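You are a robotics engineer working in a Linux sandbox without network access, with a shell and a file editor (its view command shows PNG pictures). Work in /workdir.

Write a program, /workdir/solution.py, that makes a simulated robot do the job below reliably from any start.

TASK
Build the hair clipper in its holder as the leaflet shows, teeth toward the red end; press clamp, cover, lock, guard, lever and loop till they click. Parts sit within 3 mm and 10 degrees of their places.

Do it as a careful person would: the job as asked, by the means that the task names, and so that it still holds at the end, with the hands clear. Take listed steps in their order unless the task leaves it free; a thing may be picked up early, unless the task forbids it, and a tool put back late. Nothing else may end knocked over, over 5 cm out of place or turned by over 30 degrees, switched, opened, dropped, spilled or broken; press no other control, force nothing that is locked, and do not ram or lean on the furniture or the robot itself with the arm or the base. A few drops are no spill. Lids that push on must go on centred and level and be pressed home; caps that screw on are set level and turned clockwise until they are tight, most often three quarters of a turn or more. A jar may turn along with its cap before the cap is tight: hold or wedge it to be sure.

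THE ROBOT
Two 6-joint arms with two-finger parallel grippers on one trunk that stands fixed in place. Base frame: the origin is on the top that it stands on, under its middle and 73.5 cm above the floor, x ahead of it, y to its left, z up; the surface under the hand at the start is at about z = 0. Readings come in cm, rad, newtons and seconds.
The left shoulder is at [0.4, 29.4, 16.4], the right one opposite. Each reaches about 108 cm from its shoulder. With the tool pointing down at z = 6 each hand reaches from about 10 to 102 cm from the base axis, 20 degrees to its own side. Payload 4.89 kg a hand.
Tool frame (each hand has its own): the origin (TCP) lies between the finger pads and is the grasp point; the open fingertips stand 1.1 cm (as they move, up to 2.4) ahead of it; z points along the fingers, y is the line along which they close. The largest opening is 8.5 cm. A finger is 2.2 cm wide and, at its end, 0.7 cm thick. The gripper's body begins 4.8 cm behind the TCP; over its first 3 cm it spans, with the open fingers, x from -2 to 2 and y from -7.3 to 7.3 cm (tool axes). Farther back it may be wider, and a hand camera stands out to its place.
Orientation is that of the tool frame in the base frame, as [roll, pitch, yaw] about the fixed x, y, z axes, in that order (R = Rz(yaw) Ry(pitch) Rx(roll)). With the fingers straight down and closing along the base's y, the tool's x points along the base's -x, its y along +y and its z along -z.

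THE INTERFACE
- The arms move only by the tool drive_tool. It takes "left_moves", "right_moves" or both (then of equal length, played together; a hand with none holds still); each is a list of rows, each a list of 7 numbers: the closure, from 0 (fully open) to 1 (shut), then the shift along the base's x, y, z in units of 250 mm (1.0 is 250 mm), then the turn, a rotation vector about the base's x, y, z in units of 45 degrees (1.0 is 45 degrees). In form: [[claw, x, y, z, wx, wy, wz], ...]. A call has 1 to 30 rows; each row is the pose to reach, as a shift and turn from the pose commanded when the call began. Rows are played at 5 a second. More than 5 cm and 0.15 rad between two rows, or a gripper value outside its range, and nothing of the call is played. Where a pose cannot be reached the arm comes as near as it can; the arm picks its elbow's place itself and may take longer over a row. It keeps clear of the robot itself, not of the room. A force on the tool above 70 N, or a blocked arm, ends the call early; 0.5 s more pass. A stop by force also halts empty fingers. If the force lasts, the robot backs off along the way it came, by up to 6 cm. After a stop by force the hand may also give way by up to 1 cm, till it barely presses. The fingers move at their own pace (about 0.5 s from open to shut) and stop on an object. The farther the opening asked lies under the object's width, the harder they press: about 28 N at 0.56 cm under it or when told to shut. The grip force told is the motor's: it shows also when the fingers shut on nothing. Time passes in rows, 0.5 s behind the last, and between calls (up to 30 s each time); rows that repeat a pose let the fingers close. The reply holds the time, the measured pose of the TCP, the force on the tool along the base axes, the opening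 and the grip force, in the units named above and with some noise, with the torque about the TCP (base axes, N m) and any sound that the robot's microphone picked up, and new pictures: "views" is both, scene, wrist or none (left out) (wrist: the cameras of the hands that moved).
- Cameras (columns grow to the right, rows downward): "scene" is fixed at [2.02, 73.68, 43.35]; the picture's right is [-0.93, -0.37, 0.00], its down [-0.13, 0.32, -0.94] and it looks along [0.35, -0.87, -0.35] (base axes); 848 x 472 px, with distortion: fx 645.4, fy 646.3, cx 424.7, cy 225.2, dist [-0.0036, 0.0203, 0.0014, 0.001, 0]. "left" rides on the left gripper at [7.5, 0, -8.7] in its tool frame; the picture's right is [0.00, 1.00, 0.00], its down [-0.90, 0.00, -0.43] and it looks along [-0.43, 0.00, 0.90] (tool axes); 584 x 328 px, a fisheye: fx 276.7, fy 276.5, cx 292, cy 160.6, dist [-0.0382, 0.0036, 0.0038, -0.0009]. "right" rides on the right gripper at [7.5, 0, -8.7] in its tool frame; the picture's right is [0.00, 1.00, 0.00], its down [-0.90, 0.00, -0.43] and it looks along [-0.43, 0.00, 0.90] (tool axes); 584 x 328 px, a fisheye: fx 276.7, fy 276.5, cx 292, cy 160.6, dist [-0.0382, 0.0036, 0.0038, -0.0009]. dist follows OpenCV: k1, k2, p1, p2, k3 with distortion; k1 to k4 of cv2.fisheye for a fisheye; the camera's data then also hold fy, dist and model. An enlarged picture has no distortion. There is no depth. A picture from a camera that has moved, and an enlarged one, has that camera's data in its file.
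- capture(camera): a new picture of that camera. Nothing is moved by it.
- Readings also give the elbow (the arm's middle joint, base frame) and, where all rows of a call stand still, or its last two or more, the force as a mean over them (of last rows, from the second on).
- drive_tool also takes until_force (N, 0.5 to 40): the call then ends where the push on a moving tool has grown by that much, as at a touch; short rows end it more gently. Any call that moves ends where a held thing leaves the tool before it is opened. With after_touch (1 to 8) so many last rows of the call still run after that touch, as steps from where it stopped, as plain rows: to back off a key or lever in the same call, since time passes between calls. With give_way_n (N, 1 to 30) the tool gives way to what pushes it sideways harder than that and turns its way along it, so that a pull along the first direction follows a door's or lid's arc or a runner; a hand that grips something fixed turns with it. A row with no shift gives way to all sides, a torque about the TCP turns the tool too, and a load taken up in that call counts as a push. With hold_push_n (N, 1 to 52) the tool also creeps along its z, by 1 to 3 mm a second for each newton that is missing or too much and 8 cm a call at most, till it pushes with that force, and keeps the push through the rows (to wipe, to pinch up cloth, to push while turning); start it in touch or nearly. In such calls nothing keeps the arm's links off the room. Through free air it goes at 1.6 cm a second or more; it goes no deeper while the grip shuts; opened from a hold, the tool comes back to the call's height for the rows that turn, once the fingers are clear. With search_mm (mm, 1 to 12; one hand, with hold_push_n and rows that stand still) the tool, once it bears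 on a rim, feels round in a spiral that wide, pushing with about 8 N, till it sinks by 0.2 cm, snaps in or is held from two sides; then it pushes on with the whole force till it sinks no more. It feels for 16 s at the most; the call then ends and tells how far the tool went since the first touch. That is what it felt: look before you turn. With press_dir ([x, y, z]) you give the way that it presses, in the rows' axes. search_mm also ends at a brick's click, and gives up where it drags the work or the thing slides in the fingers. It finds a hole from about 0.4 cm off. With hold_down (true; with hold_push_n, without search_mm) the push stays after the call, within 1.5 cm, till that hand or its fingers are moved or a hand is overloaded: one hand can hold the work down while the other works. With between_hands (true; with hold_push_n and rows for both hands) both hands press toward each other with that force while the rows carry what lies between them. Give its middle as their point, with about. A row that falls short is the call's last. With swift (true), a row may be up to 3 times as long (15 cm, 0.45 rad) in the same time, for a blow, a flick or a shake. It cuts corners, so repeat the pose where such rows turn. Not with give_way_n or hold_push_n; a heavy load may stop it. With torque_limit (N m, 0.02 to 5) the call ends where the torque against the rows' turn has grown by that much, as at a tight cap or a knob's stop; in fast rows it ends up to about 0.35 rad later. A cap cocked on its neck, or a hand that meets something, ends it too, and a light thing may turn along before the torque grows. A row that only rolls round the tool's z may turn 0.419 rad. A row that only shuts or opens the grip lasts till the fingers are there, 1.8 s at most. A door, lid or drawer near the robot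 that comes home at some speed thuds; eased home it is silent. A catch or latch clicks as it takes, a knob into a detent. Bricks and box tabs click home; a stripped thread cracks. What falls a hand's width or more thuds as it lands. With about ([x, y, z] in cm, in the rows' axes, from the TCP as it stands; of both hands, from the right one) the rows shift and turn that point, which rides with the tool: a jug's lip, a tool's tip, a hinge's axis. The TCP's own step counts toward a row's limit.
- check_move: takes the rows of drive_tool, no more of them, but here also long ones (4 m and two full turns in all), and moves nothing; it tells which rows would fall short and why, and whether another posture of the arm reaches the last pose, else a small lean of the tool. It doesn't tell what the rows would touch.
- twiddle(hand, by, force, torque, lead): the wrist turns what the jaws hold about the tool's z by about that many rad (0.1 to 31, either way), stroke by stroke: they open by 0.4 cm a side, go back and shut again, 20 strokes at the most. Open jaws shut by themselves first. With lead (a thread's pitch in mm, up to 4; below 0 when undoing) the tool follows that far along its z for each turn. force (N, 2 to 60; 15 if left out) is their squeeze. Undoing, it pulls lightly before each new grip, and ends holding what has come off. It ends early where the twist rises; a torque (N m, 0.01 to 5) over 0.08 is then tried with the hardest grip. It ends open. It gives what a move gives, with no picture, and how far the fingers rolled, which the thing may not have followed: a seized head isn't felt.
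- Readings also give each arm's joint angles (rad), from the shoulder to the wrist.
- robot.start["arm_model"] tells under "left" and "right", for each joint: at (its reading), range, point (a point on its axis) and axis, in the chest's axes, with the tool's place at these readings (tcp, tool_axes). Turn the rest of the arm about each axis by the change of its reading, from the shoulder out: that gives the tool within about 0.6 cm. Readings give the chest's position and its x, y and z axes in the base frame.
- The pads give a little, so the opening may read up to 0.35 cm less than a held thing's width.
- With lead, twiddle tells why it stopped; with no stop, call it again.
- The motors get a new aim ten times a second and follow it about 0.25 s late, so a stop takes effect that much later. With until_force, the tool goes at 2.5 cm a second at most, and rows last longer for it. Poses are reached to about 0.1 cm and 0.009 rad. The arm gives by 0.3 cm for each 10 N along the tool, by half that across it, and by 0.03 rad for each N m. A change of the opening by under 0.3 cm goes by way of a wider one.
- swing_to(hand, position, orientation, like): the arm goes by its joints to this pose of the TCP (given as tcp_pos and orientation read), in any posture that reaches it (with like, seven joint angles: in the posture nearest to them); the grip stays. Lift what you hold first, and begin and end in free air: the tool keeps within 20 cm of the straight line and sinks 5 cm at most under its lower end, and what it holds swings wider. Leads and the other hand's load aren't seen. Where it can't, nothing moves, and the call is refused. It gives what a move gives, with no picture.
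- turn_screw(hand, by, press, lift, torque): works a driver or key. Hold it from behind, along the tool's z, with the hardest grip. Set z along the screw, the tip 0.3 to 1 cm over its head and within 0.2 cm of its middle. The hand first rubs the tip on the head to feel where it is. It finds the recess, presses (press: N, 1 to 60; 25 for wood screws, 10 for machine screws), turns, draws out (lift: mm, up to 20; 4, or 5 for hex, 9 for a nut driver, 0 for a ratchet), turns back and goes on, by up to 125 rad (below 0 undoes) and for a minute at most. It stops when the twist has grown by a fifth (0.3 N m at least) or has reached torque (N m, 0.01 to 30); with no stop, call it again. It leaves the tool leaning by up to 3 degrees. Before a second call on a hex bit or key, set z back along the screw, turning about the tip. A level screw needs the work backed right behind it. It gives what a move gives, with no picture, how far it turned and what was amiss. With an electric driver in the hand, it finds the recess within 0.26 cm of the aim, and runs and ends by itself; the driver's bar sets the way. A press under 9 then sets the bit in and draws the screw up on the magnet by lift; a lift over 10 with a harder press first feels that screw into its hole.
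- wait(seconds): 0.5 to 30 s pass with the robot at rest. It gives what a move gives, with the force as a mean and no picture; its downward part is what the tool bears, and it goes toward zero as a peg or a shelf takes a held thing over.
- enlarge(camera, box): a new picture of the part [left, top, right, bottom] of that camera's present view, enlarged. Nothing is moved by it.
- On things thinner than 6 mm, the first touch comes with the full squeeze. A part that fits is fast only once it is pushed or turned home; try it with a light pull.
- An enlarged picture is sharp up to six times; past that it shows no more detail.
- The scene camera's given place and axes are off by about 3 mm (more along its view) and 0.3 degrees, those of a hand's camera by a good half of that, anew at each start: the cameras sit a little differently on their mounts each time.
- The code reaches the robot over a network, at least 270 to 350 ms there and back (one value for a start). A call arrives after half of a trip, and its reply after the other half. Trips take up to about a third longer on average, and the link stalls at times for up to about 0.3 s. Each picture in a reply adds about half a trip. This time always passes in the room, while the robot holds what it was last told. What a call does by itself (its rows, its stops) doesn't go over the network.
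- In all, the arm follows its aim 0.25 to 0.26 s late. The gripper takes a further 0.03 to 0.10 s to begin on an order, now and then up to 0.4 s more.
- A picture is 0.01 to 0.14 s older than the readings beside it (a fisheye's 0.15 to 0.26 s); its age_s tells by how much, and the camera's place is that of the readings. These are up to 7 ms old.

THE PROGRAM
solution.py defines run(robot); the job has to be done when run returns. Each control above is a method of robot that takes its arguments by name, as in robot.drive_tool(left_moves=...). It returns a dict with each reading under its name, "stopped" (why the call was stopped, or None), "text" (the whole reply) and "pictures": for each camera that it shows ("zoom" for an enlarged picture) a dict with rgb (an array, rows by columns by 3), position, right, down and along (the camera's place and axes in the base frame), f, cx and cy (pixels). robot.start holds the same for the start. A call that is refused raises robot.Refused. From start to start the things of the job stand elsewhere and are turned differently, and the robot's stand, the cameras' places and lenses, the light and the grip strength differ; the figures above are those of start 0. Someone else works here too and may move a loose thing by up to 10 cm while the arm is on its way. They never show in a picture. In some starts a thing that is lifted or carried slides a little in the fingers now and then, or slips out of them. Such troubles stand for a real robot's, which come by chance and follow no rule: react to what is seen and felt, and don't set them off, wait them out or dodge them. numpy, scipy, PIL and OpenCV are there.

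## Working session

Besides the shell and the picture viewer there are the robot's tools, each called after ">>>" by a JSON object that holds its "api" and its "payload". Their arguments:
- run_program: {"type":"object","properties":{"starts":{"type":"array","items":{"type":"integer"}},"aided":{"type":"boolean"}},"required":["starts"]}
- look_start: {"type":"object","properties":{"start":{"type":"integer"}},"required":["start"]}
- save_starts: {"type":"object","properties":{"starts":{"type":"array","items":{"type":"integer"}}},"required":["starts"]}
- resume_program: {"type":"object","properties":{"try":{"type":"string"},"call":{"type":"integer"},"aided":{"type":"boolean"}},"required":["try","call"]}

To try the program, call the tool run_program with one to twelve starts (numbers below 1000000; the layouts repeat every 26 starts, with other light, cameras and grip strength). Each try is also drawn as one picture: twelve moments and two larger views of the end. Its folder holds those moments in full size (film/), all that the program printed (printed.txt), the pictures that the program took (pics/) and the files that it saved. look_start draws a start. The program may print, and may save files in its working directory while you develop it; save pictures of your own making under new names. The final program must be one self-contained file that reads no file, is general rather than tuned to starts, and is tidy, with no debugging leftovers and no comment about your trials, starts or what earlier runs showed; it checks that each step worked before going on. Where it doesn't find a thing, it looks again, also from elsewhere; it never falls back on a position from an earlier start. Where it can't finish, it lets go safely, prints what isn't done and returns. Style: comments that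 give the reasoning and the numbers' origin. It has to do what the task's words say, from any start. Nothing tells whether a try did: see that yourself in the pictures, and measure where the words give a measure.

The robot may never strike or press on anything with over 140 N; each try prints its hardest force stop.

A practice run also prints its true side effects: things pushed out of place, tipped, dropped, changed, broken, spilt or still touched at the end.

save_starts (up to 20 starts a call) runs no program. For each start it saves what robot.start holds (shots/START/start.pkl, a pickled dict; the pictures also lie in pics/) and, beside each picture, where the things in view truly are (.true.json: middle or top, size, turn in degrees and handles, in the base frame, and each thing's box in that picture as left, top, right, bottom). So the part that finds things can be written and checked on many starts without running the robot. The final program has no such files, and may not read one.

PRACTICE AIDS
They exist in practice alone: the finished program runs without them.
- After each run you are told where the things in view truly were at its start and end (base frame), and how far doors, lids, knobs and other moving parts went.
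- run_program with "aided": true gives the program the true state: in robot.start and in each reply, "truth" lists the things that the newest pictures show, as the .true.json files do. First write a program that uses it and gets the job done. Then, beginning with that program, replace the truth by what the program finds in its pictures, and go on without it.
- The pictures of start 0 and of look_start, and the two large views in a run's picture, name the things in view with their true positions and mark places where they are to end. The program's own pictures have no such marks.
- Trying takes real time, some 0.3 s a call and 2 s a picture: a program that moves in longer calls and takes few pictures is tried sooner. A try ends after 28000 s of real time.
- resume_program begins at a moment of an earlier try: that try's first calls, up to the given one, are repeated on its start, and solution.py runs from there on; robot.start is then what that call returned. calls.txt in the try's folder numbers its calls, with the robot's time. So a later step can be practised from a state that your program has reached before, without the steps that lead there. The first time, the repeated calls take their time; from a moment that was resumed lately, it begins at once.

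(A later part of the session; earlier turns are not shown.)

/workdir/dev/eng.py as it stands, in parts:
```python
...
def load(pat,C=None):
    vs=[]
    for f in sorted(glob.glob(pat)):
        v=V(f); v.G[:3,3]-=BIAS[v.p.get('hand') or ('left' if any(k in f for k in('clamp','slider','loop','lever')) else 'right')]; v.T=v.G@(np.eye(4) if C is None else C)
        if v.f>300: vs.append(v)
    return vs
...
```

View /workdir/v/a.png

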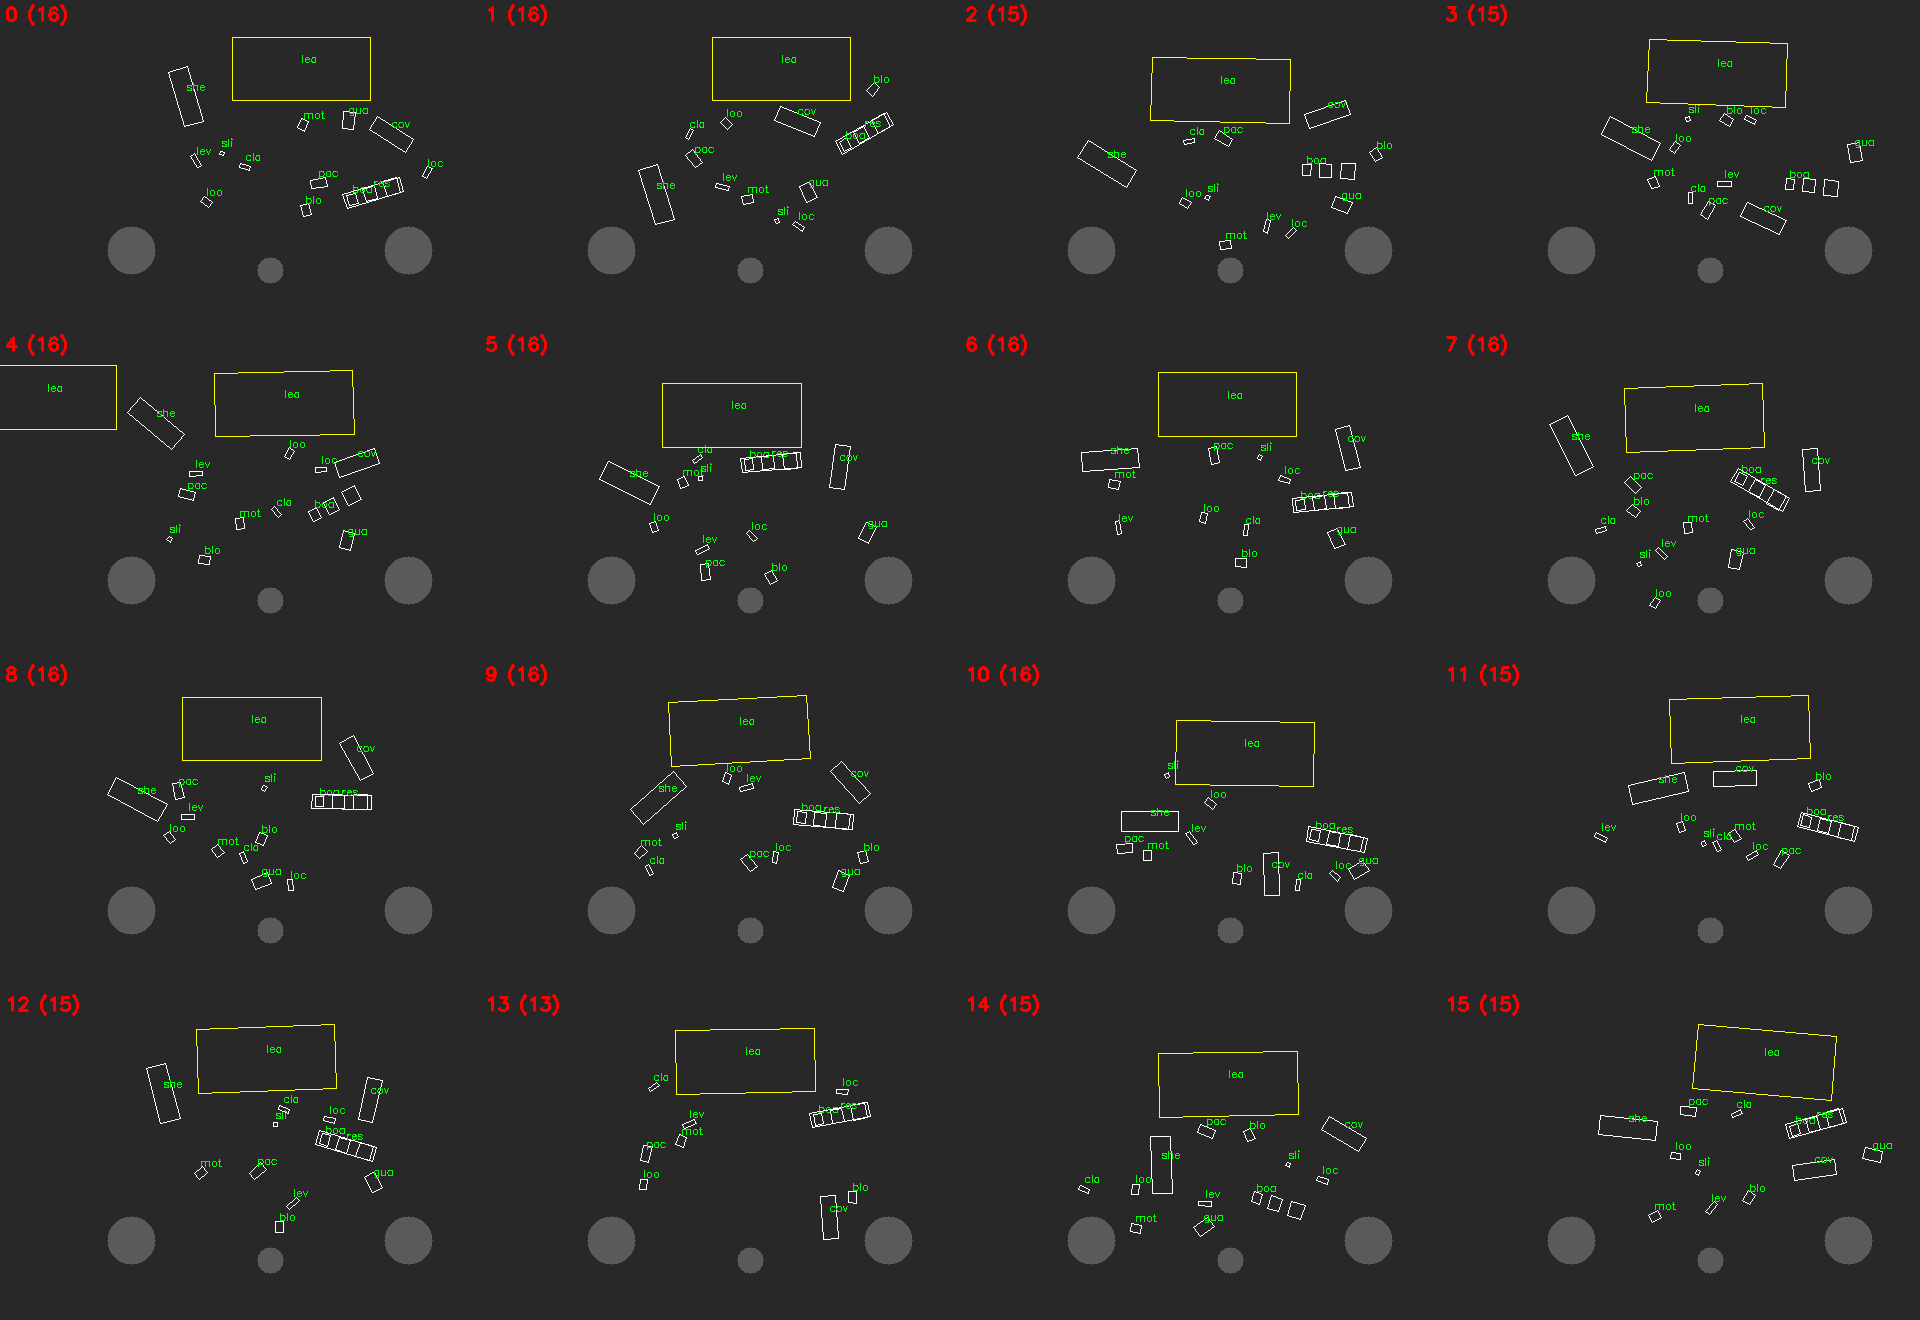

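View /workdir/v/b.png

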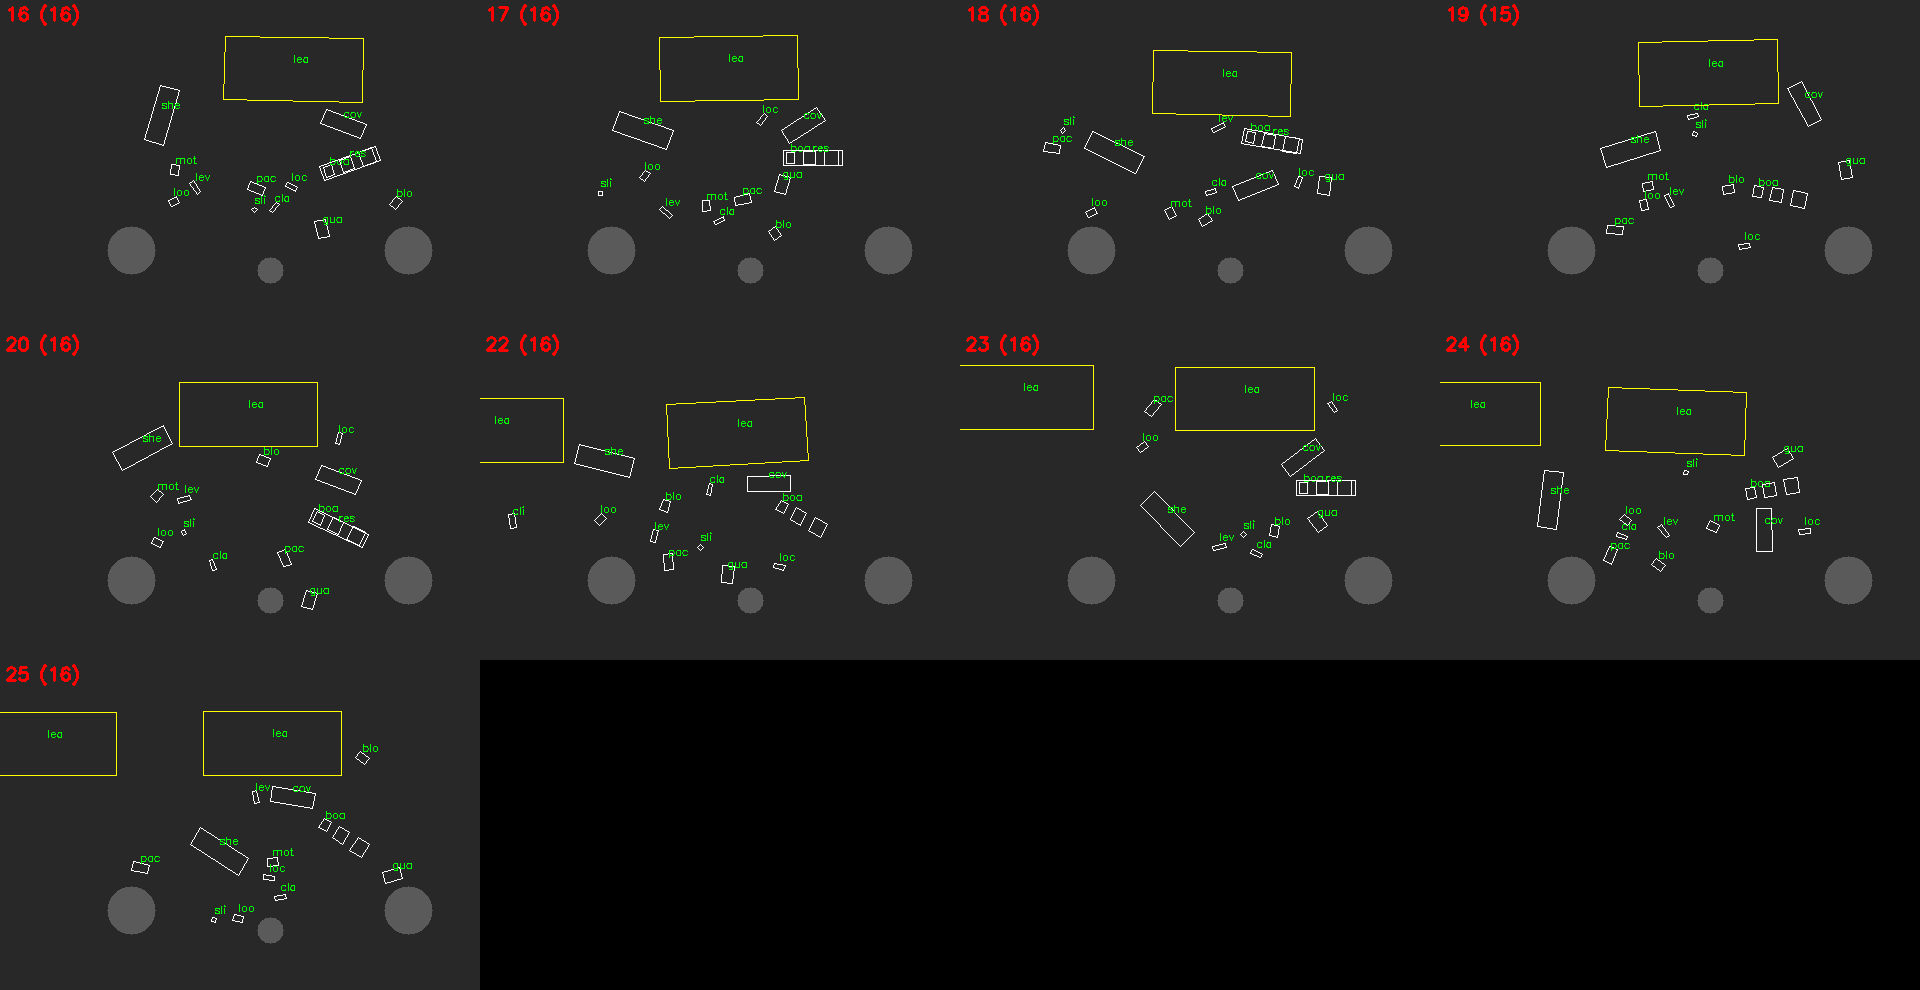

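```bash
cd /workdir && python -c "
import pickle
d=pickle.load(open('shots/0/start.pkl','rb'))
import json
print(json.dumps(d['arm_model']['left']))
print(d['text'][:1500])
"; ls runs/007_start0/film
```

```text
{"at": [0.41399, 0.26704, 0.0, 1.3748, 1.64166, 1.57062, 0.41434], "range": [[-2.96706, 2.96706], [-1.65806, 1.95477], [0.0, 0.0], [0.03491, 2.86234], [-1.15192, 4.76475], [-2.96706, 2.96706], [-3.05433, 3.05433]], "point": [[6.0, 42.0, 0.0], [0.45, 29.37, 0.0], [0.45, 29.37, 0.0], [15.98, 36.85, 41.0], [51.78, 21.12, 38.22], [46.67, 9.49, 38.22], [55.83, 5.47, 28.22]], "axis": [[0.0, 0.0, -1.0], [0.4023, 0.9155, 0.0], [0.0, 0.0, 0.0], [0.4023, 0.9155, 0.0], [-0.4023, -0.9155, 0.0], [0.9155, -0.4023, 0.0], [0.0001, 0.0001, 1.0]], "slides": [false, false, false, false, false, false, false], "tcp": [55.83, 5.47, 14.01], "tool_axes": [[-1.0, -0.0004, 0.0001], [-0.0004, 1.0, -0.0001], [-0.0001, -0.0001, -1.0]]}
time: 0.0
left_tcp_pos: [55.83, 5.47, 30.4]
left_orientation: [-3.141, 0.0, -3.141]
left_wrist_force: [0.2, 0.5, 0.2]
left_ft_torque: [-0.01, 0.0, 0.01]
left_width: 8.52
left_finger_force: 0.1
left_joint angles: [0.414, 0.267, 0.0, 1.375, 1.642, 1.571, 0.414]
left_elbow: [16.04, 36.83, 57.15]
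right_tcp_pos: [54.1, -32.26, 27.88]
right_orientation: [-3.141, 0.0, -3.142]
right_wrist_force: [0.0, -0.4, -0.1]
right_ft_torque: [0.02, 0.01, -0.03]
right_width: 8.5
right_finger_force: 0.2
right_joint angles: [-0.077, -0.033, 0.0, 1.778, 1.745, 1.571, -0.077]
right_elbow: [4.67, -41.28, 59.01]
chest position: [0.03, -0.01, 16.41]
chest axes: [[1.0, 0.0004, 0.0], [-0.0004, 1.0, 0.0], [0.0, 0.0, 1.0]]
00_0s.png
01_19s.png
02_39s.png
03_61s.png
04_81s.png
05_101s.png
06_115s.png
07_141s.png
08_172s.png
09_209s.png
10_245s.png
11_274s.png
```

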